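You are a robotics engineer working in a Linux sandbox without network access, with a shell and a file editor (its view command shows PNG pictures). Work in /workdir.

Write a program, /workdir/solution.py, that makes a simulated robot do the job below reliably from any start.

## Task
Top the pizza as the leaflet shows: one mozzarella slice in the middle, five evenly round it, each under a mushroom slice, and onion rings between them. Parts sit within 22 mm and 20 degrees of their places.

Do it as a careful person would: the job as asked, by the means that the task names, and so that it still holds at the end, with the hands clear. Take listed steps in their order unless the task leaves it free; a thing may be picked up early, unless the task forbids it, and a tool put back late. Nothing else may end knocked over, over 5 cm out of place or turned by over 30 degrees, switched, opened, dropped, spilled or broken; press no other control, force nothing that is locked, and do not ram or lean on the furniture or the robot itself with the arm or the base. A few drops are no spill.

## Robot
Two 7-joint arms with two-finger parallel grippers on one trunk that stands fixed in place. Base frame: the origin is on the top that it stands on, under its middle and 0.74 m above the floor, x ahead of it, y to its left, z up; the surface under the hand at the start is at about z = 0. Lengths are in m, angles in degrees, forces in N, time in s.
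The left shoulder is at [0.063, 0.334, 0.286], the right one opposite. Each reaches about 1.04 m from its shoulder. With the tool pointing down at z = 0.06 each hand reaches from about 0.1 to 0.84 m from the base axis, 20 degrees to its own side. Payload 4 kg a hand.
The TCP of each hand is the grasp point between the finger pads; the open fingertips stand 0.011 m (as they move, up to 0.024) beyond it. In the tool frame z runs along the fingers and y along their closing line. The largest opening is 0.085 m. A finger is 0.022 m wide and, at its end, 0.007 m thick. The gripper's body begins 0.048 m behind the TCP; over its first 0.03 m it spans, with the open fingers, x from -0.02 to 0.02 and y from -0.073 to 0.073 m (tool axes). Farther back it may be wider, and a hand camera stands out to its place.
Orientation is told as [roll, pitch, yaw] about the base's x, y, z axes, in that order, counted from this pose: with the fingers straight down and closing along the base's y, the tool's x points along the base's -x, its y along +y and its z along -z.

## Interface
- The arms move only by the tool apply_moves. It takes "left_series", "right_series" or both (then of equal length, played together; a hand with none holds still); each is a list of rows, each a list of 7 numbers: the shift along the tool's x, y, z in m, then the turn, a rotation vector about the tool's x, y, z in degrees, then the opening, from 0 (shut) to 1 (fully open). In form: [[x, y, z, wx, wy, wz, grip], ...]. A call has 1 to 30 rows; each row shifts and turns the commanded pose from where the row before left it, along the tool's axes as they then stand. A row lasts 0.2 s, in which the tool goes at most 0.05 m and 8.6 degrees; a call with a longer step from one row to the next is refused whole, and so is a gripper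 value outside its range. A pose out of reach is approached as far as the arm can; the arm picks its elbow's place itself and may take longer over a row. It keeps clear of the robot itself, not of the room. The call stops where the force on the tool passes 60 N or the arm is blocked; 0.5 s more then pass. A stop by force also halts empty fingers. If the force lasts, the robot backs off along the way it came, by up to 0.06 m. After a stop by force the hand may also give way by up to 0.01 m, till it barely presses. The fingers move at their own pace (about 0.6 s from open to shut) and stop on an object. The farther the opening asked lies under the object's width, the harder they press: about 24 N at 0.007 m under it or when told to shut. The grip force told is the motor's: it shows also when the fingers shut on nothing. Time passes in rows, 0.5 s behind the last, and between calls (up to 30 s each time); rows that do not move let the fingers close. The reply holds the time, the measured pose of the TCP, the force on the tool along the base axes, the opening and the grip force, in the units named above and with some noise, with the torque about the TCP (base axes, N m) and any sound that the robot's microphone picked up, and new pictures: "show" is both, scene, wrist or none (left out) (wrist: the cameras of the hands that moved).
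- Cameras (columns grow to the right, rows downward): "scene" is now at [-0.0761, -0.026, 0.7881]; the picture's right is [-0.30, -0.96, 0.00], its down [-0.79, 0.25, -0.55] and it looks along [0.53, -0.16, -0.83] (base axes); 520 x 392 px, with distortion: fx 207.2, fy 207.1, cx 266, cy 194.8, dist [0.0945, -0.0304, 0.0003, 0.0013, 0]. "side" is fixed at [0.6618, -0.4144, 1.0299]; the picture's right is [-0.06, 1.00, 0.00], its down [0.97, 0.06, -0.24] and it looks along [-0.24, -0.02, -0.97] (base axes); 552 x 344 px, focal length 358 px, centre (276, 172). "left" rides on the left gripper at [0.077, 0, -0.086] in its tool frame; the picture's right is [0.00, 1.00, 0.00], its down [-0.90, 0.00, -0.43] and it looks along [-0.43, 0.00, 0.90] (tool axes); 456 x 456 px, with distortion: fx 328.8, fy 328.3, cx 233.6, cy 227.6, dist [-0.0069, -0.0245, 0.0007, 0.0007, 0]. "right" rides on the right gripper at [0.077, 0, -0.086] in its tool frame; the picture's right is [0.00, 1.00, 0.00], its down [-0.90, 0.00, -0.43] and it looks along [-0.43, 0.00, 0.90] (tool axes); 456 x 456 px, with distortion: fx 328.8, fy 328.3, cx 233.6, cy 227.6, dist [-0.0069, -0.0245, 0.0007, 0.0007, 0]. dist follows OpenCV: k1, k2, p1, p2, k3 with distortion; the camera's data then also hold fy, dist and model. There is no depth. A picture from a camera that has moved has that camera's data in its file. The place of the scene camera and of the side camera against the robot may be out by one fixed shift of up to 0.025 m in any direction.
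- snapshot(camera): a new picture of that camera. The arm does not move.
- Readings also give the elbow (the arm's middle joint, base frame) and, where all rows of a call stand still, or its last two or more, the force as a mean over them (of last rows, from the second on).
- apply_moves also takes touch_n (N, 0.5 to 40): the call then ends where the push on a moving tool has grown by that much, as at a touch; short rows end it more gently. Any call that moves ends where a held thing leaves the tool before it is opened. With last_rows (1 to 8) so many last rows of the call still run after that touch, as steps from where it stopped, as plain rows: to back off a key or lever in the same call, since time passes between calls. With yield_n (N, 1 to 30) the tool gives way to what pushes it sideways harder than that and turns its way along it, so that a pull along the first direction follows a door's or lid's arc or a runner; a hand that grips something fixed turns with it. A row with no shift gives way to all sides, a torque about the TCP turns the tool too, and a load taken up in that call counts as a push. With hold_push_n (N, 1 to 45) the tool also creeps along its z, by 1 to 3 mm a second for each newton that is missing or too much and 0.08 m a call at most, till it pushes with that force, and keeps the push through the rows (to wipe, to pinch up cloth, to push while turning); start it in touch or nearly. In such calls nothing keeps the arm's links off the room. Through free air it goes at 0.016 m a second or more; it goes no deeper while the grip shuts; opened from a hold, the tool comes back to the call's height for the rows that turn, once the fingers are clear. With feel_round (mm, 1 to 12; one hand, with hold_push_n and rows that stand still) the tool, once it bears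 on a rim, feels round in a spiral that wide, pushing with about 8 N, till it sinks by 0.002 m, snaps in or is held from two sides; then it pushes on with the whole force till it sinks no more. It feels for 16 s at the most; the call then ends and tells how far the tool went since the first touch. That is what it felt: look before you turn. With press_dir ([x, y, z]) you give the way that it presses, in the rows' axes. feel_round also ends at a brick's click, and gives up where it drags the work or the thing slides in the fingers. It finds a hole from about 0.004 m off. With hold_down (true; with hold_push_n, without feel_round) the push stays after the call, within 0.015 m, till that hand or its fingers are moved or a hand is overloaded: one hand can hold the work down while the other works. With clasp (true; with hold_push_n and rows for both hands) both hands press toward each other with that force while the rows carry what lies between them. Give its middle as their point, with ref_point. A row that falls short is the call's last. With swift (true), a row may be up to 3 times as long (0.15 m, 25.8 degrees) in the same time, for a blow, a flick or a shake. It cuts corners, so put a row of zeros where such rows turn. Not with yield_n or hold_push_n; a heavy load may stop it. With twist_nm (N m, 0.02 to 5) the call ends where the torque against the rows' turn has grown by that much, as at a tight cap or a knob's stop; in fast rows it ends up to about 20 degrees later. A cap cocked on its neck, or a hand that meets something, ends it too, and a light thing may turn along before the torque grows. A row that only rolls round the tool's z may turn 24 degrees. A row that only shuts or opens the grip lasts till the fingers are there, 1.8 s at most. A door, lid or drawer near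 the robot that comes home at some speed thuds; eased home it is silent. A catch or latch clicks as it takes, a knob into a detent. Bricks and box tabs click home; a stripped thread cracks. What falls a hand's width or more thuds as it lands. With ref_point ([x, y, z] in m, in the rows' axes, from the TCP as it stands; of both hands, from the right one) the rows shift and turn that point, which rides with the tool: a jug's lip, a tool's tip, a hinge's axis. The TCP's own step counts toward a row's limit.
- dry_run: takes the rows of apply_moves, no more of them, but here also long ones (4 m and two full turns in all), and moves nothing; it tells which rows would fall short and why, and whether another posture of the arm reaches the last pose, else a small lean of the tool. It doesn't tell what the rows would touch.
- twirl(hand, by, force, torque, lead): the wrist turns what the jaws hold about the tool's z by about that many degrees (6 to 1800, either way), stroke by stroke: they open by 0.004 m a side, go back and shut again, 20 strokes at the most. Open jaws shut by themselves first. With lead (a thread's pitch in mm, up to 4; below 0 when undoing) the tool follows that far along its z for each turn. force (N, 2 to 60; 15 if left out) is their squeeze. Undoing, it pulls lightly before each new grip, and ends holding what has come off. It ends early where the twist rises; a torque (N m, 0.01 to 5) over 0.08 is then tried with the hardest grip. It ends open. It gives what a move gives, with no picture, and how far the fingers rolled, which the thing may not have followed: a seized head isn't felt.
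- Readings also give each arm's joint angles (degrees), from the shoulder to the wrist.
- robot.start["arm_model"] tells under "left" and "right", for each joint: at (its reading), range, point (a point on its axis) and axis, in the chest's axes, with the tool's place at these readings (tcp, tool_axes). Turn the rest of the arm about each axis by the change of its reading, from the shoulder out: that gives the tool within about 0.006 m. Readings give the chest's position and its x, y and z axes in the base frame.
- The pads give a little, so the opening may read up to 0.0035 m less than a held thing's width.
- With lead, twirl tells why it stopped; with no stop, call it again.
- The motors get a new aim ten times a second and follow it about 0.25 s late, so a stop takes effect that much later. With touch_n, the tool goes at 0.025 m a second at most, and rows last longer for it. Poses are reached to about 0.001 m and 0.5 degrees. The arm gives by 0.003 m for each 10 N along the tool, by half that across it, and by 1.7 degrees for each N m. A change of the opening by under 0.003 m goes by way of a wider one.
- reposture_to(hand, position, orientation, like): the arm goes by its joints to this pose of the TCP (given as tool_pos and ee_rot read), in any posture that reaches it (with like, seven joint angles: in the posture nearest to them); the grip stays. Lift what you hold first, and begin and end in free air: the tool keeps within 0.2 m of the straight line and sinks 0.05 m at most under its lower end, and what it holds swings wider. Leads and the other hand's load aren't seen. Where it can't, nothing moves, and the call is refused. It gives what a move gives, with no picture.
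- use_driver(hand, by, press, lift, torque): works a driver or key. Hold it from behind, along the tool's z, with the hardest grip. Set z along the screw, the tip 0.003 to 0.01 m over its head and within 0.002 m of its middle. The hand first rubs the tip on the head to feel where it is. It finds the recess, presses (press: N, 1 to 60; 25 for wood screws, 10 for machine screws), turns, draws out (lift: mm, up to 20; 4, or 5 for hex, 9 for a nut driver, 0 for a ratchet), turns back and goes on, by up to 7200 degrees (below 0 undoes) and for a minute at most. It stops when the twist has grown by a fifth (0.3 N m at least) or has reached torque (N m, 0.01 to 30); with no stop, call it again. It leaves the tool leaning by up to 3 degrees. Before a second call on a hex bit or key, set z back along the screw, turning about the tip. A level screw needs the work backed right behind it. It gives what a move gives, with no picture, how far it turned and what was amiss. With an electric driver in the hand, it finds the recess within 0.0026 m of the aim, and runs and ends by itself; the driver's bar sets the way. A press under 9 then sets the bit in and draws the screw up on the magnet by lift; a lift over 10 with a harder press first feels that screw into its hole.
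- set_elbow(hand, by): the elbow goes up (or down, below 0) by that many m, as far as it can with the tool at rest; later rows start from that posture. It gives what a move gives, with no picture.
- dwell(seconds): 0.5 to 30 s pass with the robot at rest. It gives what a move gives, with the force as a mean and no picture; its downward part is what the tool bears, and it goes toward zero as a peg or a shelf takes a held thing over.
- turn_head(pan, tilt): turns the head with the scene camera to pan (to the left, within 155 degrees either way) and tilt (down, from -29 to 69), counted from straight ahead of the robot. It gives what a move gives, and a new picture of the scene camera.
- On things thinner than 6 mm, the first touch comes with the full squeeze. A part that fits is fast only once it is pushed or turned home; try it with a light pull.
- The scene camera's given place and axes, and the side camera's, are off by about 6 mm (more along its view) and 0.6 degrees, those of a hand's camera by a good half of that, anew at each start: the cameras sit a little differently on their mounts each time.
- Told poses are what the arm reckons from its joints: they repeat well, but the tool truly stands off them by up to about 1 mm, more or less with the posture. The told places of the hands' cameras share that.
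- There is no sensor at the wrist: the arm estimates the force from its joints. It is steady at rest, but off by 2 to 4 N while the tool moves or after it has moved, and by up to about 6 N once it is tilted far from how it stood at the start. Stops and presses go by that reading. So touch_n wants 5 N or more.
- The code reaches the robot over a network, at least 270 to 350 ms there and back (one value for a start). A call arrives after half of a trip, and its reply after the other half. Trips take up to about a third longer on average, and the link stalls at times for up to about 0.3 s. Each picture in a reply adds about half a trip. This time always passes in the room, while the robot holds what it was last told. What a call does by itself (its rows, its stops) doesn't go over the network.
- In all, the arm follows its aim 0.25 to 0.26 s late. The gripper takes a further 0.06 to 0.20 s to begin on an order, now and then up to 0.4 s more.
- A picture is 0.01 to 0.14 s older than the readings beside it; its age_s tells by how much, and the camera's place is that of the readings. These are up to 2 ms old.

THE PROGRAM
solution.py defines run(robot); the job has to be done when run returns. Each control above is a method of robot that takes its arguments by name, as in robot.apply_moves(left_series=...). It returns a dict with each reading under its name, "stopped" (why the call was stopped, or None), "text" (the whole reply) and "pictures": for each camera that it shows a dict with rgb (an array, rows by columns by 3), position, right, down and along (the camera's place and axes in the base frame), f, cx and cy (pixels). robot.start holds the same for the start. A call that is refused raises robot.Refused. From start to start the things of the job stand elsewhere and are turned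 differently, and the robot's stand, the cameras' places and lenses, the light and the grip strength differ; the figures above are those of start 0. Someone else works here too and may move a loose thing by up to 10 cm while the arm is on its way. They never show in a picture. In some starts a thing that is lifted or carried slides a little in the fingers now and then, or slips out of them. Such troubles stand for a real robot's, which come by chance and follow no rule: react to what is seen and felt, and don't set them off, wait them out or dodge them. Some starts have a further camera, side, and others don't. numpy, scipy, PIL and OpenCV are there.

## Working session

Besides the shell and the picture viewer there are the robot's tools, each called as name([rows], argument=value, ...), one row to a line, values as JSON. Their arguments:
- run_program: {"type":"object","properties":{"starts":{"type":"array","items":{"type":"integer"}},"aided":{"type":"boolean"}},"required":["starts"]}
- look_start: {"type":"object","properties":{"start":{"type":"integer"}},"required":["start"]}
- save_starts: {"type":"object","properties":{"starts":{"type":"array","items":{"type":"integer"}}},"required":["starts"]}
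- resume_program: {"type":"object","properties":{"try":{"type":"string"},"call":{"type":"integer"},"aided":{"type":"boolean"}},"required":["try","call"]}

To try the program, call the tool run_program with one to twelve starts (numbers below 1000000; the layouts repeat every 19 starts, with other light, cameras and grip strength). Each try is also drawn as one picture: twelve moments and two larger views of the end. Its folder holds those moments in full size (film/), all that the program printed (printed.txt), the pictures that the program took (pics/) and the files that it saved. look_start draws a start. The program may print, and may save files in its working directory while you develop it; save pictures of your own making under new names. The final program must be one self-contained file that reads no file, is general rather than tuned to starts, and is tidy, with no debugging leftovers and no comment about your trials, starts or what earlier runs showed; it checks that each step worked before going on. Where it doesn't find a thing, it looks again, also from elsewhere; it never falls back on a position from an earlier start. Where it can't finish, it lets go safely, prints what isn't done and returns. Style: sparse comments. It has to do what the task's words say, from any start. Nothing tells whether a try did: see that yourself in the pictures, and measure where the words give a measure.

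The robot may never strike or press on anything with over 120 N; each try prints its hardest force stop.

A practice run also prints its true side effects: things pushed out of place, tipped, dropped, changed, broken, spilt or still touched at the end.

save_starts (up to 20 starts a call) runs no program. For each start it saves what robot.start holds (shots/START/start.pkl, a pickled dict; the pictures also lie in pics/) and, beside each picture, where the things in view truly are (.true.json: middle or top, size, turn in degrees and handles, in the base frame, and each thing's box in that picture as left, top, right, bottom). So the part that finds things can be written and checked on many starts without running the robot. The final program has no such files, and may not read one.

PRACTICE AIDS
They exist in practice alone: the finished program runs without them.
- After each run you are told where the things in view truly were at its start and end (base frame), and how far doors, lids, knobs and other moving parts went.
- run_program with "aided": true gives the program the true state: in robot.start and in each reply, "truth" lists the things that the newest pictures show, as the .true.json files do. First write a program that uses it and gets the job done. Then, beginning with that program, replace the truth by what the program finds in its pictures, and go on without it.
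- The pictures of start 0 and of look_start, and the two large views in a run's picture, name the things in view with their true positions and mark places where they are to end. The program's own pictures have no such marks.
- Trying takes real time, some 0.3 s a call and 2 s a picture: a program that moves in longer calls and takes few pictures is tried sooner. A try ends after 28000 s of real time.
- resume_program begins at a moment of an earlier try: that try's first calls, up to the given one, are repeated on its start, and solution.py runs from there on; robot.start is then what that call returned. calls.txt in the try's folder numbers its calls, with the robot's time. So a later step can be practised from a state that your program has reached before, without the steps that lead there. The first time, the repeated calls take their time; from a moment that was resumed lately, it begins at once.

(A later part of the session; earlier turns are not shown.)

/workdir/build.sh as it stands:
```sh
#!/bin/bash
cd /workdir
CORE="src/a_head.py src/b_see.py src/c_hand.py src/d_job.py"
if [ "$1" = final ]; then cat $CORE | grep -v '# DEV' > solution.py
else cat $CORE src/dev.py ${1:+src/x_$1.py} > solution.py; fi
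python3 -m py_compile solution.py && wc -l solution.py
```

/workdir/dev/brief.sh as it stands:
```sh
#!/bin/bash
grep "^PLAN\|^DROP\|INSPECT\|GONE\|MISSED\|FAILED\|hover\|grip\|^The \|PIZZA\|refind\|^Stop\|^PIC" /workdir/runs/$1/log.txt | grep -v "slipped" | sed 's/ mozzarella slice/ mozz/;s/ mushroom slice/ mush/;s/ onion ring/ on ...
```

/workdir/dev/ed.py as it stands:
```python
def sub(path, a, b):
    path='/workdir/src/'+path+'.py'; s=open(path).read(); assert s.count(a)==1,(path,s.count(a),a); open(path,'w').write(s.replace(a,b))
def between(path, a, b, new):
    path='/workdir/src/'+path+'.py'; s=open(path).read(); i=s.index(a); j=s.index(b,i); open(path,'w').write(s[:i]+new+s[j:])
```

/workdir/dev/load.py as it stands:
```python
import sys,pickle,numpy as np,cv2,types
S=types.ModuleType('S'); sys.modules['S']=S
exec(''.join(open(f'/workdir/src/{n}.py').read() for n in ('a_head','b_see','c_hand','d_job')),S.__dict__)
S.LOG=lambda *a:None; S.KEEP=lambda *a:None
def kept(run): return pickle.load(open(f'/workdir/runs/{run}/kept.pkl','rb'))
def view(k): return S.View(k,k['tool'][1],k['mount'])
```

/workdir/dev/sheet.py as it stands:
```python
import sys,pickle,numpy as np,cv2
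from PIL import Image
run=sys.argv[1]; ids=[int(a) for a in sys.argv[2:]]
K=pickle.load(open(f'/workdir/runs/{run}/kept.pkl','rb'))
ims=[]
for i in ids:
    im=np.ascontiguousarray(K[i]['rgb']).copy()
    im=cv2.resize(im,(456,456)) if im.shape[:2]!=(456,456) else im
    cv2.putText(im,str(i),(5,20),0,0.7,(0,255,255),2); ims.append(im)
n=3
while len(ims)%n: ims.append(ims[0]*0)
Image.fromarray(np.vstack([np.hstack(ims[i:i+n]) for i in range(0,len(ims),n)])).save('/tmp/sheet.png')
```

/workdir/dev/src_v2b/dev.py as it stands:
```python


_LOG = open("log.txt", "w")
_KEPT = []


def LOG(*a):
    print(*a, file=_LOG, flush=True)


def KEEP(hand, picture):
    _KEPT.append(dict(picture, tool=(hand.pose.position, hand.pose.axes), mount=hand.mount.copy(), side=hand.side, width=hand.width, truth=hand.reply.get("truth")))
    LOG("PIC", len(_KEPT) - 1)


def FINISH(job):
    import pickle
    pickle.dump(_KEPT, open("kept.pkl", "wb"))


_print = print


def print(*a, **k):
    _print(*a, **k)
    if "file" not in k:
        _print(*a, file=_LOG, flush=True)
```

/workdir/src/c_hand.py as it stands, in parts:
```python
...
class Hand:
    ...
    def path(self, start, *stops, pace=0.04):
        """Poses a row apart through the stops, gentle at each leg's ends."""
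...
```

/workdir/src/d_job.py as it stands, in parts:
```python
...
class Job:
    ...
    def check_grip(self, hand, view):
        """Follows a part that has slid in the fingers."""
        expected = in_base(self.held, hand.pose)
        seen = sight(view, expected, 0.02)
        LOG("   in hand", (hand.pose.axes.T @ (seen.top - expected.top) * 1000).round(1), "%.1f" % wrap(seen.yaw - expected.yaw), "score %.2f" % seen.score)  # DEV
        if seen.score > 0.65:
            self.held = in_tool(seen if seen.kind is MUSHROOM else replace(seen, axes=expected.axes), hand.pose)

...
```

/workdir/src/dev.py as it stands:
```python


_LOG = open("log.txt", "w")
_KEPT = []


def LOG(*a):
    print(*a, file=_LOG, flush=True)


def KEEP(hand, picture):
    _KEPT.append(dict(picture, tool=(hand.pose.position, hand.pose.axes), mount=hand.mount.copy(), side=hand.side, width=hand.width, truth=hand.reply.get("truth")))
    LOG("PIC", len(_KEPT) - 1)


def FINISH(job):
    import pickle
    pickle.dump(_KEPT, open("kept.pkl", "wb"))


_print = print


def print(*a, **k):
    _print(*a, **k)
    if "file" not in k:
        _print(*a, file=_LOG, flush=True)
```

```bash
cd /workdir && python3 dev/check.py 016; grep "^PLAN\|grip\|in hand\|   set\|FAILED" runs/016_start16/log.txt | grep -A3 "PLAN.*mush" | cut -c1-130; dev/brief.sh 016_start16 | grep -B3 -A5 "not found"; grep -B6 -A6 slipped runs/016_start16/log.txt | cut -c1-200
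```

```text
016_start16 OK  mozz 6: 3mm yaw 7 tilt 0 | mush 5: 2mm yaw 2 tilt 0 | onio 4: 5mm tilt 0
PLAN right mushroom slice [ 329. -267.   21.] tilt 0 angle 180 slot 3 144 twist 6 -3 lean 0.0 0.0 cost 5.1
   grip 0.0364 10.9
   in hand [0.  0.1 0. ] -0.1 score 0.67
   set 0.0364 11.7
PLAN right mushroom slice [ 327. -199.   21.] tilt 0 angle 225 slot 3 0 twist -29 -87 lean 0.0 0.0 cost 6.0
   grip 0.0371 7.3
   in hand [2.  1.9 0. ] 5.5 score 0.86
   set 0.0371 7.9
PLAN right mushroom slice [ 260. -338.   21.] tilt 0 angle 270 slot 3 72 twist -23 20 lean 7.8 7.7 cost 8.9
   grip 0.0422 9.5
   in hand [-0.5  0.   0.1] 0.4 score 0.71
   set 0.0422 8.8
PLAN right mushroom slice [ 254. -202.   21.] tilt 0 angle 60 slot 3 216 twist -42 -45 lean 1.8 1.7 cost 9.0
   grip 0.0394 12.4
   in hand [-0.2  0.2  0. ] 0.5 score 0.60
   set 0.0394 12.9
PLAN left mushroom slice [ 257. -270.   21.] tilt 0 angle 255 slot 3 288 twist -34 -38 lean 0.0 0.0 cost 10.2
   grip 0.0411 13.9
   in hand [ 3. -0. -0.] 1.1 score 0.69
   set 0.0411 14.2
7:  grip 0.0527 12.8
9: PLAN left mozz [332. 357. 22.] tilt 0 angle 255 slot 2 72 twist -45 21 lean 0.0 0.0 cost 0.8
10:  hover [ 0.8 -0. -0. ] -25.5 score -0.09
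10: The mozz was not found as expected; looking again.
12: INSPECT mozz [332. 357. 22.] [(242, 349, 22, 3, 0.94), (346, 309, 22, 4, 0.94), (249, 261, 22, 2, 0.82), (429, 278, 23, 5, 0.58)]
12:  GONE [332. 357. 22.]
12: PLAN left mozz [346. 309. 22.] tilt 0 angle 255 slot 2 72 twist -28 21 lean 0.0 0.0 cost 0.5
13:  hover [0.9 0. 0.1] -6.9 score 0.94
13:  grip 0.053 11.7
   hover [0.9 0.  0.1] -6.9 score 0.94
left at [347. 309.  34.] tw -28 miss [-0.9  0.4 -0.4] 0.3 q [  1  31  -4 136  10  14  19] sw 3 t 117.0 
   grip 0.053 11.7
left at [392. 102.  57.] tw 21 miss [-3.9 51.   0.2] 3.7 q [ 28  32   0 119   0  29 -10] sw 1 t 121.3 stopped in row 10 (left hand): the held thing left the tool; the commanded pose is now the measure
FAILED MOVE stopped in row 10 (left hand): the held thing left the tool; the comma 51.2 mm 3.7 deg [-0.7, 0.8, 1.2]
   set 0.0503 0.1
The mozzarella slice slipped out of the fingers; looking for it.
dry run: every row is in reach
left at [375. 202. 190.] tw 11 miss [-0.4  0.1  0.2] 0.2 q [ 23  13   2 116   0  51 -10] sw 0 t 125.4 
PIC 14
dry run: every row is in reach
left at [375. 202. 190.] tw 120 miss [-0.2  0.4  0.4] 0.4 q [  38   13   20  116   -6   52 -112] sw 5 t 130.3 
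PIC 15
```

```bash
cd /workdir && python3 - <<'E'
import sys; sys.path.insert(0,'dev')
from ed import *
sub('d_job','if seen.score > 0.65:','if seen.score > 0.7:')
between('dev','def print(*a','        _print(*a, file=_LOG','''def print(*a, **k):
    if "file" in k or "look" not in str(a[0]):
        _print(*a, **k)
    if "file" not in k:
''')
E
tail -9 src/dev.py; ./build.sh inject
```

```text
_print = print


def print(*a, **k):
    if "file" in k or "look" not in str(a[0]):
        _print(*a, **k)
    if "file" not in k:
        _print(*a, file=_LOG, flush=True)
1426 solution.py
```

run_program(starts=[14,17,18,19,20,22], aided=true)

```text
start 14: the program ran to its end; ended at 821 s after 378 calls; force stops 0; side effects: none; picture: runs/017_start14/film.png
truly, at the start (base frame, m): pizza base middle [0.404, -0.25, 0.008], turned -44.0 degrees; mozzarella slice middle [0.125, -0.083, 0.017], turned 153.0 degrees; mozzarella slice middle [0.185, -0.147, 0.017], turned -140.0 degrees; mozzarella slice middle [0.19, -0.021, 0.017], turned -73.0 degrees; mozzarella slice middle [0.251, -0.085, 0.017], turned -6.0 degrees; mozzarella slice middle [0.256, 0.041, 0.017], turned 61.0 degrees; mozzarella slice middle [0.316, -0.023, 0.017], turned 128.0 degrees; mushroom slice middle [0.491, -0.473, 0.017], turned 155.0 degrees; mushroom slice middle [0.538, -0.521, 0.017], turned -138.0 degrees; mushroom slice middle [0.586, -0.57, 0.017], turned -71.0 degrees; mushroom slice middle [0.542, -0.423, 0.017], turned -4.0 degrees; mushroom slice middle [0.59, -0.471, 0.017], turned 63.0 degrees; onion ring middle [0.593, -0.372, 0.017], turned 155.0 degrees; onion ring middle [0.641, -0.42, 0.017], turned -138.0 degrees; onion ring middle [0.689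, -0.468, 0.017], turned -71.0 degrees; onion ring middle [0.643, -0.321, 0.017], turned -4.0 degrees
truly, at the end (base frame, m): pizza base middle [0.404, -0.25, 0.008], turned -44.0 degrees; mozzarella slice middle [0.39, -0.323, 0.015], turned -47.0 degrees; mozzarella slice middle [0.456, -0.196, 0.015], turned -45.0 degrees; mozzarella slice middle [0.328, -0.26, 0.015], turned 113.0 degrees; mozzarella slice middle [0.4, -0.248, 0.015], turned -48.0 degrees; mozzarella slice middle [0.369, -0.182, 0.015], turned -52.0 degrees; mozzarella slice middle [0.469, -0.282, 0.015], turned -51.0 degrees; mushroom slice middle [0.39, -0.324, 0.024], turned 169.0 degrees; mushroom slice middle [0.456, -0.197, 0.024], turned -45.0 degrees; mushroom slice middle [0.469, -0.284, 0.024], turned -118.0 degrees; mushroom slice middle [0.371, -0.183, 0.024], turned 27.0 degrees; mushroom slice middle [0.33, -0.259, 0.024], turned 98.0 degrees; onion ring middle [0.445, -0.334, 0.015], turned 95.0 degrees; onion ring middle [0.335, -0.317, 0.015], turned -115.0 degrees; onion ring middle [0.318, -0.205, 0.015], turned -22.0 degrees; onion ring middle [0.498, -0.237, 0.015], turned -85.0 degrees
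The pizza is topped.

start 17: the program ran to its end; ended at 801 s after 362 calls; force stops 0; side effects: none; picture: runs/017_start17/film.png
truly, at the start (base frame, m): pizza base middle [0.346, 0.027, 0.008], turned -88.0 degrees; mozzarella slice middle [0.278, 0.362, 0.017], turned 102.0 degrees; mozzarella slice middle [0.266, 0.275, 0.017], turned 169.0 degrees; mozzarella slice middle [0.367, 0.35, 0.017], turned -124.0 degrees; mozzarella slice middle [0.355, 0.263, 0.017], turned -57.0 degrees; mozzarella slice middle [0.456, 0.338, 0.017], turned 10.0 degrees; mozzarella slice middle [0.445, 0.251, 0.017], turned 77.0 degrees; mushroom slice middle [0.257, -0.198, 0.017], turned 110.0 degrees; mushroom slice middle [0.257, -0.265, 0.017], turned 177.0 degrees; mushroom slice middle [0.257, -0.334, 0.017], turned -116.0 degrees; mushroom slice middle [0.328, -0.198, 0.017], turned -49.0 degrees; mushroom slice middle [0.329, -0.266, 0.017], turned 18.0 degrees; onion ring middle [0.4, -0.197, 0.017], turned 110.0 degrees; onion ring middle [0.401, -0.265, 0.017], turned 177.0 degrees; onion ring middle [0.401, -0.333, 0.017], turned -116.0 degrees; onion ring middle [0.472, -0.196, 0.017], turned -49.0 degrees
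truly, at the end (base frame, m): pizza base middle [0.346, 0.026, 0.008], turned -88.0 degrees; mozzarella slice middle [0.368, 0.095, 0.015], turned 60.0 degrees; mozzarella slice middle [0.369, -0.044, 0.015], turned -97.0 degrees; mozzarella slice middle [0.42, 0.026, 0.015], turned -90.0 degrees; mozzarella slice middle [0.346, 0.028, 0.015], turned -86.0 degrees; mozzarella slice middle [0.285, 0.071, 0.015], turned -92.0 degrees; mozzarella slice middle [0.287, -0.019, 0.015], turned -93.0 degrees; mushroom slice middle [0.286, -0.018, 0.024], turned 127.0 degrees; mushroom slice middle [0.369, -0.045, 0.024], turned -161.0 degrees; mushroom slice middle [0.421, 0.027, 0.024], turned -90.0 degrees; mushroom slice middle [0.367, 0.098, 0.024], turned -17.0 degrees; mushroom slice middle [0.285, 0.07, 0.024], turned 54.0 degrees; onion ring middle [0.422, 0.083, 0.015], turned 132.0 degrees; onion ring middle [0.317, -0.067, 0.015], turned -172.0 degrees; onion ring middle [0.424, -0.029, 0.015], turned -144.0 degrees; onion ring middle [0.25, 0.025, 0.015], turned -53.0 degrees
The pizza is topped.

start 18: the program ran to its end; ended at 921 s after 420 calls; force stops 0; side effects: none; picture: runs/017_start18/film.png
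truly, at the start (base frame, m): pizza base middle [0.345, 0.034, 0.008], turned -89.0 degrees; mozzarella slice middle [0.285, 0.346, 0.017], turned 111.0 degrees; mozzarella slice middle [0.288, 0.258, 0.017], turned 178.0 degrees; mozzarella slice middle [0.375, 0.348, 0.017], turned -115.0 degrees; mozzarella slice middle [0.378, 0.26, 0.017], turned -48.0 degrees; mozzarella slice middle [0.481, 0.348, 0.017], turned 154.0 degrees; mozzarella slice middle [0.468, 0.262, 0.017], turned 86.0 degrees; mushroom slice middle [0.263, -0.182, 0.017], turned 110.0 degrees; mushroom slice middle [0.262, -0.249, 0.017], turned 177.0 degrees; mushroom slice middle [0.262, -0.318, 0.017], turned -116.0 degrees; mushroom slice middle [0.334, -0.182, 0.017], turned -49.0 degrees; mushroom slice middle [0.334, -0.25, 0.017], turned 18.0 degrees; onion ring middle [0.406, -0.182, 0.017], turned 110.0 degrees; onion ring middle [0.406, -0.25, 0.017], turned 177.0 degrees; onion ring middle [0.406, -0.318, 0.017], turned -116.0 degrees; onion ring middle [0.478, -0.182, 0.017], turned -49.0 degrees
truly, at the end (base frame, m): pizza base middle [0.345, 0.034, 0.008], turned -89.0 degrees; mozzarella slice middle [0.367, -0.037, 0.015], turned -94.0 degrees; mozzarella slice middle [0.368, 0.105, 0.015], turned -92.0 degrees; mozzarella slice middle [0.284, 0.079, 0.015], turned -88.0 degrees; mozzarella slice middle [0.344, 0.037, 0.015], turned -89.0 degrees; mozzarella slice middle [0.421, 0.035, 0.015], turned -94.0 degrees; mozzarella slice middle [0.283, -0.009, 0.015], turned -92.0 degrees; mushroom slice middle [0.284, -0.01, 0.024], turned 127.0 degrees; mushroom slice middle [0.368, -0.037, 0.024], turned -161.0 degrees; mushroom slice middle [0.42, 0.033, 0.024],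 turned -89.0 degrees; mushroom slice middle [0.368, 0.105, 0.024], turned -19.0 degrees; mushroom slice middle [0.284, 0.077, 0.024], turned 54.0 degrees; onion ring middle [0.425, 0.089, 0.015], turned 119.0 degrees; onion ring middle [0.249, 0.033, 0.015], turned 162.0 degrees; onion ring middle [0.422, -0.021, 0.015], turned -78.0 degrees; onion ring middle [0.316, -0.057, 0.015], turned -33.0 degrees
The pizza is topped.

start 19: the program ran to its end; ended at 817 s after 360 calls; force stops 0; side effects: none; picture: runs/017_start19/film.png
truly, at the start (base frame, m): pizza base middle [0.487, -0.336, 0.008], turned -43.0 degrees; mozzarella slice middle [0.207, -0.161, 0.017], turned 154.0 degrees; mozzarella slice middle [0.268, -0.224, 0.017], turned -139.0 degrees; mozzarella slice middle [0.271, -0.098, 0.017], turned -72.0 degrees; mozzarella slice middle [0.333, -0.161, 0.017], turned -5.0 degrees; mozzarella slice middle [0.336, -0.035, 0.017], turned 62.0 degrees; mozzarella slice middle [0.397, -0.098, 0.017], turned 129.0 degrees; mushroom slice middle [0.569, -0.559, 0.017], turned 157.0 degrees; mushroom slice middle [0.618, -0.606, 0.017], turned -136.0 degrees; mushroom slice middle [0.667, -0.653, 0.017], turned -69.0 degrees; mushroom slice middle [0.618, -0.508, 0.017], turned -2.0 degrees; mushroom slice middle [0.668, -0.554, 0.017], turned 65.0 degrees; onion ring middle [0.668, -0.455, 0.017], turned 157.0 degrees; onion ring middle [0.717, -0.501, 0.017], turned -136.0 degrees; onion ring middle [0.767, -0.548, 0.017], turned -69.0 degrees; onion ring middle [0.717, -0.402, 0.017], turned -2.0 degrees
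truly, at the end (base frame, m): pizza base middle [0.487, -0.336, 0.008], turned -43.0 degrees; mozzarella slice middle [0.475, -0.41, 0.015], turned -45.0 degrees; mozzarella slice middle [0.413, -0.346, 0.015], turned -45.0 degrees; mozzarella slice middle [0.553, -0.369, 0.015], turned 113.0 degrees; mozzarella slice middle [0.487, -0.338, 0.015], turned -42.0 degrees; mozzarella slice middle [0.54, -0.283, 0.015], turned -49.0 degrees; mozzarella slice middle [0.452, -0.27, 0.015], turned 159.0 degrees; mushroom slice middle [0.475, -0.411, 0.024], turned 171.0 degrees; mushroom slice middle [0.556, -0.371, 0.024], turned -117.0 degrees; mushroom slice middle [0.54, -0.284, 0.024], turned -44.0 degrees; mushroom slice middle [0.453, -0.27, 0.024], turned 27.0 degrees; mushroom slice middle [0.413, -0.347, 0.024], turned 99.0 degrees; onion ring middle [0.501, -0.241, 0.015], turned -132.0 degrees; onion ring middle [0.42, -0.404, 0.015], turned -111.0 degrees; onion ring middle [0.582, -0.321, 0.015], turned -176.0 degrees; onion ring middle [0.531, -0.422, 0.015], turned 64.0 degrees
The pizza is topped.

start 20: the program ran to its end; ended at 1122 s after 507 calls; force stops 0; side effects: none; picture: runs/017_start20/film.png
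truly, at the start (base frame, m): pizza base middle [0.346, 0.039, 0.008], turned -88.0 degrees; mozzarella slice middle [0.272, 0.363, 0.017], turned 107.0 degrees; mozzarella slice middle [0.267, 0.275, 0.017], turned 174.0 degrees; mozzarella slice middle [0.362, 0.357, 0.017], turned -119.0 degrees; mozzarella slice middle [0.357, 0.269, 0.017], turned -52.0 degrees; mozzarella slice middle [0.452, 0.352, 0.017], turned 15.0 degrees; mozzarella slice middle [0.446, 0.264, 0.017], turned 82.0 degrees; mushroom slice middle [0.263, -0.182, 0.017], turned 110.0 degrees; mushroom slice middle [0.262, -0.249, 0.017], turned 177.0 degrees; mushroom slice middle [0.262, -0.318, 0.017], turned -116.0 degrees; mushroom slice middle [0.334, -0.182, 0.017], turned -49.0 degrees; mushroom slice middle [0.334, -0.25, 0.017], turned 18.0 degrees; onion ring middle [0.406, -0.182, 0.017], turned 110.0 degrees; onion ring middle [0.406, -0.25, 0.017], turned 177.0 degrees; onion ring middle [0.406, -0.318, 0.017], turned -116.0 degrees; onion ring middle [0.478, -0.182, 0.017], turned -49.0 degrees
truly, at the end (base frame, m): pizza base middle [0.346, 0.039, 0.008], turned -88.0 degrees; mozzarella slice middle [0.286, 0.083, 0.015], turned 119.0 degrees; mozzarella slice middle [0.369, 0.109, 0.015], turned -95.0 degrees; mozzarella slice middle [0.422, 0.038, 0.015], turned -93.0 degrees; mozzarella slice middle [0.369, -0.031, 0.015], turned -85.0 degrees; mozzarella slice middle [0.347, 0.038, 0.015], turned -158.0 degrees; mozzarella slice middle [0.284, -0.007, 0.015], turned -100.0 degrees; mushroom slice middle [0.284, -0.003, 0.024], turned 126.0 degrees; mushroom slice middle [0.369, -0.031, 0.024], turned -162.0 degrees; mushroom slice middle [0.423, 0.04, 0.024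], turned -92.0 degrees; mushroom slice middle [0.37, 0.111, 0.024], turned -15.0 degrees; mushroom slice middle [0.287, 0.084, 0.024], turned 54.0 degrees; onion ring middle [0.25, 0.041, 0.015], turned 137.0 degrees; onion ring middle [0.429, 0.092, 0.015], turned 83.0 degrees; onion ring middle [0.424, -0.017, 0.015], turned -74.0 degrees; onion ring middle [0.317, -0.052, 0.015], turned -27.0 degrees
The pizza is topped.

start 22: the program ran to its end; ended at 758 s after 342 calls; force stops 0; side effects: none; picture: runs/017_start22/film.png
truly, at the start (base frame, m): pizza base middle [0.399, -0.246, 0.008], turned -45.0 degrees; mozzarella slice middle [0.126, -0.087, 0.017], turned 157.0 degrees; mozzarella slice middle [0.19, -0.147, 0.017], turned -136.0 degrees; mozzarella slice middle [0.188, -0.021, 0.017], turned -69.0 degrees; mozzarella slice middle [0.251, -0.082, 0.017], turned -2.0 degrees; mozzarella slice middle [0.249, 0.044, 0.017], turned 65.0 degrees; mozzarella slice middle [0.313, -0.016, 0.017], turned 132.0 degrees; mushroom slice middle [0.491, -0.473, 0.017], turned 155.0 degrees; mushroom slice middle [0.538, -0.521, 0.017], turned -138.0 degrees; mushroom slice middle [0.586, -0.57, 0.017], turned -71.0 degrees; mushroom slice middle [0.542, -0.423, 0.017], turned -4.0 degrees; mushroom slice middle [0.59, -0.471, 0.017], turned 63.0 degrees; onion ring middle [0.593, -0.372, 0.017], turned 155.0 degrees; onion ring middle [0.641, -0.42, 0.017], turned -138.0 degrees; onion ring middle [0.689, -0.468, 0.017], turned -71.0 degrees; onion ring middle [0.643, -0.321, 0.017], turned -4.0 degrees
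truly, at the end (base frame, m): pizza base middle [0.399, -0.246, 0.008], turned -45.0 degrees; mozzarella slice middle [0.466, -0.28, 0.015], turned 152.0 degrees; mozzarella slice middle [0.324, -0.258, 0.015], turned -53.0 degrees; mozzarella slice middle [0.453, -0.194, 0.015], turned -42.0 degrees; mozzarella slice middle [0.399, -0.244, 0.015], turned -42.0 degrees; mozzarella slice middle [0.365, -0.18, 0.015], turned -48.0 degrees; mozzarella slice middle [0.386, -0.32, 0.015], turned -51.0 degrees; mushroom slice middle [0.388, -0.319, 0.024], turned 171.0 degrees; mushroom slice middle [0.466, -0.279, 0.024], turned -116.0 degrees; mushroom slice middle [0.454, -0.193, 0.024], turned -44.0 degrees; mushroom slice middle [0.37, -0.185, 0.024], turned 26.0 degrees; mushroom slice middle [0.327, -0.258, 0.024], turned 99.0 degrees; onion ring middle [0.313, -0.201, 0.015], turned -155.0 degrees; onion ring middle [0.415, -0.152, 0.015], turned -74.0 degrees; onion ring middle [0.332, -0.315, 0.015], turned -70.0 degrees; onion ring middle [0.444, -0.332, 0.015], turned 40.0 degrees
The pizza is topped.
```

```bash
cd /workdir && cp -r src dev/src_v3 && python3 dev/check.py 017; for r in runs/017_*; do echo $r drops $(grep -c ^DROP $r/log.txt) slips $(grep -c slipped $r/log.txt) nogrip $(grep -c "could not be gripped" $r/log.txt) notfound $(grep -c "not found as" $r/log.txt) back $(grep -c "putting it back" $r/log.txt) inspects $(grep -c ^INSPECT $r/log.txt) missed $(grep -c MISSED $r/log.txt) plans $(grep -c ^PLAN $r/log.txt) moved $(grep -c "PIZZA MOVED" $r/log.txt) refind $(grep -c ^refind $r/log.txt); done; grep -h "FAILED MOVE" runs/017_*/log.txt | cut -c1-150
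```

```text
017_start14 OK  mozz 6: 4mm yaw 157 tilt 0 | mush 5: 4mm yaw 3 tilt 0 | onio 4: 4mm tilt 0
017_start17 OK  mozz 6: 3mm yaw 148 tilt 0 | mush 5: 3mm yaw 2 tilt 0 | onio 4: 3mm tilt 0
017_start18 OK  mozz 6: 3mm yaw 5 tilt 0 | mush 5: 2mm yaw 2 tilt 0 | onio 4: 4mm tilt 0
017_start19 OK  mozz 6: 4mm yaw 158 tilt 0 | mush 5: 3mm yaw 2 tilt 0 | onio 4: 3mm tilt 0
017_start20 OK  mozz 6: 4mm yaw 153 tilt 0 | mush 5: 5mm yaw 4 tilt 0 | onio 4: 10mm tilt 0
017_start22 OK  mozz 6: 2mm yaw 163 tilt 0 | mush 5: 8mm yaw 1 tilt 0 | onio 4: 1mm tilt 0
runs/017_start14 drops 11 slips 12 nogrip 0 notfound 1 back 0 inspects 13 missed 0 plans 29 moved 0 refind 0
runs/017_start17 drops 10 slips 10 nogrip 0 notfound 2 back 0 inspects 12 missed 0 plans 28 moved 0 refind 0
runs/017_start18 drops 12 slips 12 nogrip 2 notfound 1 back 0 inspects 16 missed 0 plans 31 moved 0 refind 0
runs/017_start19 drops 10 slips 10 nogrip 0 notfound 1 back 0 inspects 12 missed 0 plans 27 moved 0 refind 0
runs/017_start20 drops 12 slips 13 nogrip 2 notfound 4 back 0 inspects 24 missed 1 plans 36 moved 0 refind 1
runs/017_start22 drops 10 slips 10 nogrip 0 notfound 1 back 0 inspects 11 missed 0 plans 26 moved 0 refind 0
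FAILED MOVE stopped in row 11 (left hand): the held thing left the tool; the comma 97.5 mm 40.8 deg [0.3, -0.8, -0.7]
FAILED MOVE stopped in row 9 (right hand): the force on the tool changed by as muc 2.9 mm 0.4 deg [0.4, -0.4, 2.5]
FAILED MOVE stopped in row 9 (right hand): the force on the tool changed by as muc 3.8 mm 0.2 deg [0.1, -1.1, 2.5]
FAILED MOVE stopped in row 3 (right hand): the held thing left the tool; the comma 390.1 mm 21.9 deg [-0.6, -0.2, -2.9]
FAILED MOVE stopped in row 9 (right hand): the force on the tool changed by as muc 6.0 mm 0.4 deg [-2.2, -0.3, 2.2]
```

```bash
cd /workdir && dev/brief.sh 017_start18 | grep -B5 -A4 "could not" | cut -c1-170; echo ======; dev/brief.sh 017_start20 | grep -B4 -A3 "could not\|not found\|MISSED\|refind" | grep -v " grip " | cut -c1-170
```

```text
104: INSPECT onio [355. 45. 63.] [(422, -23, 19, 3, 0.95), (425, 89, 20, 3, 0.95), (380, 8, 25, 15, 0.94), (315, -45, 38, 6, 0.48), (268, 36, 44, 6, 0.48)]
105: PLAN right onio [380. 8. 25.] tilt 15 angle 240 slot 4 108 twist 11 -43 lean 15.4 0.0 cost 11.8
106:  hover [ 0.4 -0.4 0. ] -0.3 score 0.94
106: FAILED MOVE stopped in row 9 (right hand): the force on the tool changed by as muc 2.9 mm 0.4 deg [0.4, -0.4, 2.5]
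106:  grip 0.0352 0.3
106: The onio could not be gripped; looking again.
108: INSPECT onio [380. 7. 25.] [(425, 89, 19, 2, 0.95), (423, -23, 19, 2, 0.95), (381, 8, 24, 15, 0.94), (316, -57, 18, 4, 0.93)]
108: PLAN right onio [381. 8. 24.] tilt 15 angle 225 slot 4 108 twist -0 -43 lean 15.4 0.0 cost 20.9
109:  hover [-0.6 0.2 -0. ] 2.9 score 0.94
109: FAILED MOVE stopped in row 9 (right hand): the force on the tool changed by as muc 3.8 mm 0.2 deg [0.1, -1.1, 2.5]
109:  grip 0.0348 0.1
109: The onio could not be gripped; looking again.
111: INSPECT onio [381. 8. 24.] [(423, -23, 19, 2, 0.95), (425, 89, 19, 3, 0.95), (381, 8, 23, 15, 0.94), (316, -57, 18, 3, 0.92)]
111: PLAN right onio [381. 8. 23.] tilt 15 angle 240 slot 4 108 twist 12 -43 lean 14.8 0.0 cost 29.7
112:  hover [-0.6 -0.3 0. ] 4.6 score 0.94
112:  grip 0.0404 19.9
======
6: PLAN left mozz [356. 269. 22.] tilt 0 angle 225 slot 1 0 twist 2 0 lean 0.0 0.0 cost 0.0
7:  hover [-4.5 1.5 0.1] -11.8 score 0.58
7: The mozz was not found as expected; looking again.
9: INSPECT mozz [356. 269. 22.] [(453, 353, 26, 1, 0.94), (362, 359, 25, 1, 0.94), (265, 275, 25, 2, 0.94), (357, 270, 25, 2, 0.93), (447, 264, 25, 8, 0.89), (270, 363, 2
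9: PLAN left mozz [453. 353. 26.] tilt 1 angle 210 slot 1 0 twist 36 -15 lean 1.5 0.0 cost 0.6
10:  hover [-2.3 -2.3 0. ] 13.0 score 0.84
--
10: DROP mozz 0.92 [355. 67. 64.] r 27
12: INSPECT mozz [360. 90. 60.] [(355, 66, 22, 3, 0.92)]
13: PLAN left mozz [357. 64. 20.] tilt 0 angle 225 slot 1 0 twist 0 0 lean 0.0 0.0 cost 0.0
14:  hover [-5.4 5.5 0. ] 28.5 score 0.59
14: The mozz was not found as expected; looking again.
16: INSPECT mozz [357. 64. 20.] [(355, 67, 22, 3, 0.92)]
16: PLAN left mozz [355. 67. 20.] tilt 0 angle 225 slot 1 0 twist 1 0 lean 0.0 0.0 cost 0.0
17:  hover [-3.1 2.1 0. ] 29.0 score 0.51
19: refind [343.1 41. 10. ] share 0.43
21: PLAN left mozz [447. 264. 25.] tilt 8 angle 285 slot 2 72 twist 44 50 lean 7.7 0.0 cost 0.7
22:  hover [-0.5 -0.7 0. ] 5.9 score 0.56
--
26:  hover [ 0.5 -2.1 0. ] -16.7 score 0.76
28: PLAN left mozz [356. 269. 22.] tilt 0 angle 225 slot 2 144 twist -3 3 lean 0.0 0.0 cost 0.1
29:  hover [-4.2 0.8 0.1] 36.1 score 0.63
29: The mozz was not found as expected; looking again.
31: INSPECT mozz [356. 269. 22.] [(356, 269, 24, 1, 0.93), (361, 359, 25, 4, 0.93), (265, 274, 24, 6, 0.92), (270, 364, 24, 5, 0.9)]
31: PLAN left mozz [361. 359. 25.] tilt 4 angle 150 slot 2 288 twist -3 -71 lean 4.2 0.0 cost 1.0
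32:  hover [ 0.5 -0.7 0. ] -28.2 score 0.59
--
82:  hover [-0.1 0.4 0.1] 0.2 score 0.87
84: PLAN left mush [ 264. -250. 21.] tilt 0 angle 270 slot 3 288 twist -22 -23 lean 0.0 0.0 cost 2.6
85:  hover [-0.1 -0.1 0. ] 7.3 score 0.08
85: The mush was not found as expected; looking again.
87: INSPECT mush [ 264. -250. 21.] [(326, -287, 24, 5, 0.91), (262, -319, 24, 6, 0.9)]
87:  GONE [ 264. -250. 21.]
87: PLAN left mush [ 326. -287. 24.] tilt 5 angle 270 slot 3 288 twist -33 -23 lean 5.1 0.0 cost 3.5
88:  hover [-1.4 2.5 0.1] 0.5 score 0.77
88: The mush could not be gripped; looking again.
90: INSPECT mush [ 325. -285. 25.] [(331, -289, 21, 1, 0.75), (261, -318, 17, 15, 0.68), (408, -318, 25, 16, 0.52), (406, -251, 26, 20, 0.46)]
90:  GONE [ 262. -319. 24.]
92: INSPECT mush [ 325. -285. 25.] [(332, -289, 22, 4, 0.9), (264, -318, 21, 10, 0.86), (255, -320, 5, 22, 0.53), (408, -319, 21, 13, 0.52), (408, -252, 23, 22, 0.48)]
--
103: INSPECT mush [ 359. -177. 59.] [(356, -210, 22, 3, 0.91), (398, -191, 22, 14, 0.48), (326, -89, 37, 14, 0.46), (403, -258, 20, 7, 0.46)]
104: PLAN right mush [ 356. -211. 21.] tilt 0 angle 90 slot 3 288 twist 70 63 lean 0.0 0.0 cost 1.5
105:  hover [ 0.4 -0.9 0.1] 0.2 score 0.91
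105: FAILED MOVE stopped in row 9 (right hand): the force on the tool changed by as muc 6.0 mm 0.4 deg [-2.2, -0.3, 2.2]
105: The mush could not be gripped; looking again.
107: INSPECT mush [ 356. -212. 21.] [(356, -211, 22, 3, 0.91), (401, -259, 20, 17, 0.51), (397, -192, 24, 18, 0.48)]
107: PLAN right mush [ 356. -211. 21.] tilt 0 angle 0 slot 3 288 twist -20 -27 lean 0.0 0.0 cost 5.1
108:  hover [-1.1 -0.1 0.1] -0.2 score 0.92
--
137: INSPECT onio [422. 45. 63.] [(425, -18, 19, 2, 0.94), (447, 25, 53, 47, 0.53)]
139: INSPECT onio [422. 45. 63.] [(425, -18, 20, 4, 0.94), (321, 132, 20, 2, 0.92), (443, 19, 44, 40, 0.57), (329, -40, 40, 4, 0.49)]
141: INSPECT onio [422. 145. 63.] []
143: INSPECT onio [421. -55. 63.] [(425, -18, 20, 3, 0.94), (444, 21, 31, 46, 0.92), (320, -51, 22, 3, 0.87), (444, 32, 14, 50, 0.49)]
144:  MISSED mush [424. 39. 29.]
146: INSPECT mush [424. 39. 29.] [(370, -32, 29, 3, 0.89), (372, 112, 29, 5, 0.86), (424, 39, 29, 1, 0.64), (365, -20, 25, 22, 0.57), (423, -16, 22, 11, 0.53), (412, 37, 
146: PLAN left onio [444. 21. 31.] tilt 46 angle 300 slot 4 36 twist 160 -21 lean 41.5 4.5 cost 23.9
147:  hover [ 0.8 -1.2 0.1] 7.2 score 0.83
```

```bash
cd /workdir && grep -H "^calibration" runs/01[4-7]_*/log.txt | cut -c6-; grep -v "^dry" runs/017_start20/log.txt | head -42 | cut -c1-200; python3 dev/sheet.py 017_start20 0 1 2 3 4 5
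```

```text
014_start12/log.txt:calibration [-2.06 -0.25  5.47  0.04  0.    0.01] 10 rms 0.05
014_start12/log.txt:calibration [-3.97 -2.37  3.01 -0.08  0.04  0.03] 15 rms 0.09
014_start9/log.txt:calibration [ 4.52  1.5   2.37  0.11 -0.15 -0.03] 15 rms 0.12
014_start9/log.txt:calibration [-2.64  0.64  2.7   0.08  0.04 -0.15] 15 rms 0.08
015_start14/log.txt:calibration [ 0.01  1.16 -4.23  0.22  0.59  0.09] 11 rms 0.11
015_start14/log.txt:calibration [  2.82   2.07 -10.44  -0.08   0.18   0.11] 12 rms 0.18
015_start15/log.txt:calibration [-0.96 -2.79 -2.27  0.14  0.08  0.02] 15 rms 0.09
015_start15/log.txt:calibration [ 1.98 -3.43  0.8   0.28  0.03 -0.07] 6 rms 0.24
016_start16/log.txt:calibration [-2.26 -2.42 -1.13  0.14 -0.16 -0.1 ] 11 rms 0.10
016_start16/log.txt:calibration [-3.39  1.1  -2.28 -0.05 -0.06  0.02] 6 rms 0.06
017_start14/log.txt:calibration [ 0.5   0.97 -2.79  0.26  0.43  0.01] 13 rms 0.10
017_start14/log.txt:calibration [ 2.87  1.24 -7.48 -0.2   0.01 -0.07] 14 rms 0.12
017_start17/log.txt:calibration [ 3.76 -3.89 -1.43 -0.03 -0.13 -0.18] 15 rms 0.26
017_start17/log.txt:calibration [ 0.67 -1.39 -2.22 -0.    0.1   0.01] 6 rms 0.05
017_start18/log.txt:calibration [ 0.64  2.94 -1.37  0.05  0.17 -0.04] 14 rms 0.07
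017_start18/log.txt:calibration [-0.8  -1.22 -1.23  0.16  0.31 -0.21] 6 rms 0.09
017_start19/log.txt:calibration [ 1.35 -2.91  1.28 -0.07 -0.26 -0.1 ] 13 rms 0.13
017_start19/log.txt:calibration [-0.49 -3.15  0.1  -0.26 -0.12  0.25] 14 rms 0.09
017_start20/log.txt:calibration [-1.39 -2.98  3.06 -0.03  0.02  0.03] 4 rms 0.19
017_start20/log.txt:calibration [-0.5  -1.59 -0.42 -0.24  0.06 -0.06] 8 rms 0.13
017_start22/log.txt:calibration [-1.62 -1.28  4.94  0.01 -0.27  0.25] 14 rms 0.11
017_start22/log.txt:calibration [-0.13  0.8  -1.46 -0.29 -0.01 -0.15] 16 rms 0.14
elbow [  0  27 -25  87  12  69 152] sw 13 2.5
left at [284. 725. 420.] tw -67 miss [ 0.6  0.3 -0.3] 0.3 q [-45  20  25  62  -9 100  75] sw 11 t 9.3 
left at [284. 725. 420.] tw 0 miss [ 0.3  0.1 -0.3] 0.1 q [-37  22  40  62 -14 100  12] sw 19 t 12.1 
elbow [-48  20  21  62  -7  99   7] sw 9 13.9
elbow [  3  17 -29  89   8  76 147] sw 11 15.4
right at [ 318. -704.  420.] tw 60 miss [0.6 0.2 0.4] 0.2 q [-41  20  25  62  -8 100  67] sw 11 t 22.2 
right at [ 318. -704.  420.] tw 0 miss [-0.6 -0.5 -0.3] 0.2 q [-33  22  38  62 -13 100  11] sw 17 t 24.8 
elbow [-47  20  14  62  -5  99   4] sw 5 26.7
left at [375. 288. 269.] tw 0 miss [-0.1  0.4 -0.4] 0.1 q [ -2   8 -11 105   2  72  -1] sw 2 t 30.4 
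PIC 0
   mozzarella slice [(454, 351, 22, -16, 0.88), (264, 271, 22, 178, 0.94), (357, 266, 22, -46, 0.93), (270, 362, 22, 113, 0.93), (362, 356, 22, -96, 0.91), (449, 260, 22, 84, 0.94)]
   mushroom slice []
   onion ring []
left at [362. 356. 130.] tw 120 miss [ 0.1 -0.3  0.2] 0.1 q [   3   16   10  128   -4   37 -114] sw 2 t 37.2 
PIC 1
left at [362. 356. 165.] tw -88 miss [0.3 0.1 0.2] 0.2 q [-35  15 -35 123  12  46  76] sw 10 t 44.5 
left at [362. 356. 170.] tw -120 miss [-0.1 -0.6  0.2] 0.4 q [-41  15 -43 123  14  46 105] sw 12 t 46.4 
PIC 2
   mozzarella slice [(454, 351, 22, -16, 0.88), (264, 271, 22, 178, 0.94), (357, 266, 22, -46, 0.93), (270, 362, 22, 113, 0.93), (362, 356, 22, -96, 0.91), (449, 260, 22, 84, 0.94)]
   mushroom slice []
   onion ring []
left at [338.  23. 250.] tw -120 miss [-0.7  0.3  1.4] 0.2 q [  9  28 -58  95  24  71  96] sw 28 t 51.7 
PIC 3
pizza [344.2  42.2  10. ] share 1.00
   mozzarella slice []
   mushroom slice []
   onion ring []
left at [380. 309. 269.] tw -120 miss [1.5 1.  0.3] 0.2 q [-37  13 -49 104  10  72 109] sw 13 t 56.9 
PIC 4
   mozzarella slice [(261, 275, 22, 180, 0.94), (451, 354, 22, 13, 0.93), (353, 269, 22, -49, 0.94), (358, 360, 22, -121, 0.93), (266, 365, 22, 106, 0.94), (446, 264, 22, 82, 0.93)]
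   mushroom slice []
   onion ring []
left at [353. 269. 130.] tw 0 miss [-0.1 -0.6 -0.4] 0.3 q [ -8  18 -24 127  11  38 -12] sw 8 t 62.9 
PIC 5
left at [353. 269. 170.] tw 120 miss [-0.3 -0.8  0.5] 0.4 q [  12   10    1  124    0   45 -119] sw 0 t 67.9 
PIC 6
calibration [-1.39 -2.98  3.06 -0.03  0.02  0.03] 4 rms 0.19
   mozzarella slice [(453, 353, 22, 15, 0.94), (264, 274, 22, 179, 0.94), (356, 269, 22, -55, 0.95), (361, 358, 22, -116, 0.94), (447, 263, 22, 106, 0.91), (270, 363, 22, 101, 0.95)]
   mushroom slice []
   onion ring []
PLAN left mozzarella slice [356. 269.  22.] tilt 0 angle 225 slot 1 0 twist 2 0 lean 0.0 0.0 cost 0.0
left at [356. 269.  53.] tw 2 miss [-0.4  0.7  0.6] 0.2 q [ -2  29 -18 132  24  22 -25] sw 10 t 76.0 
```

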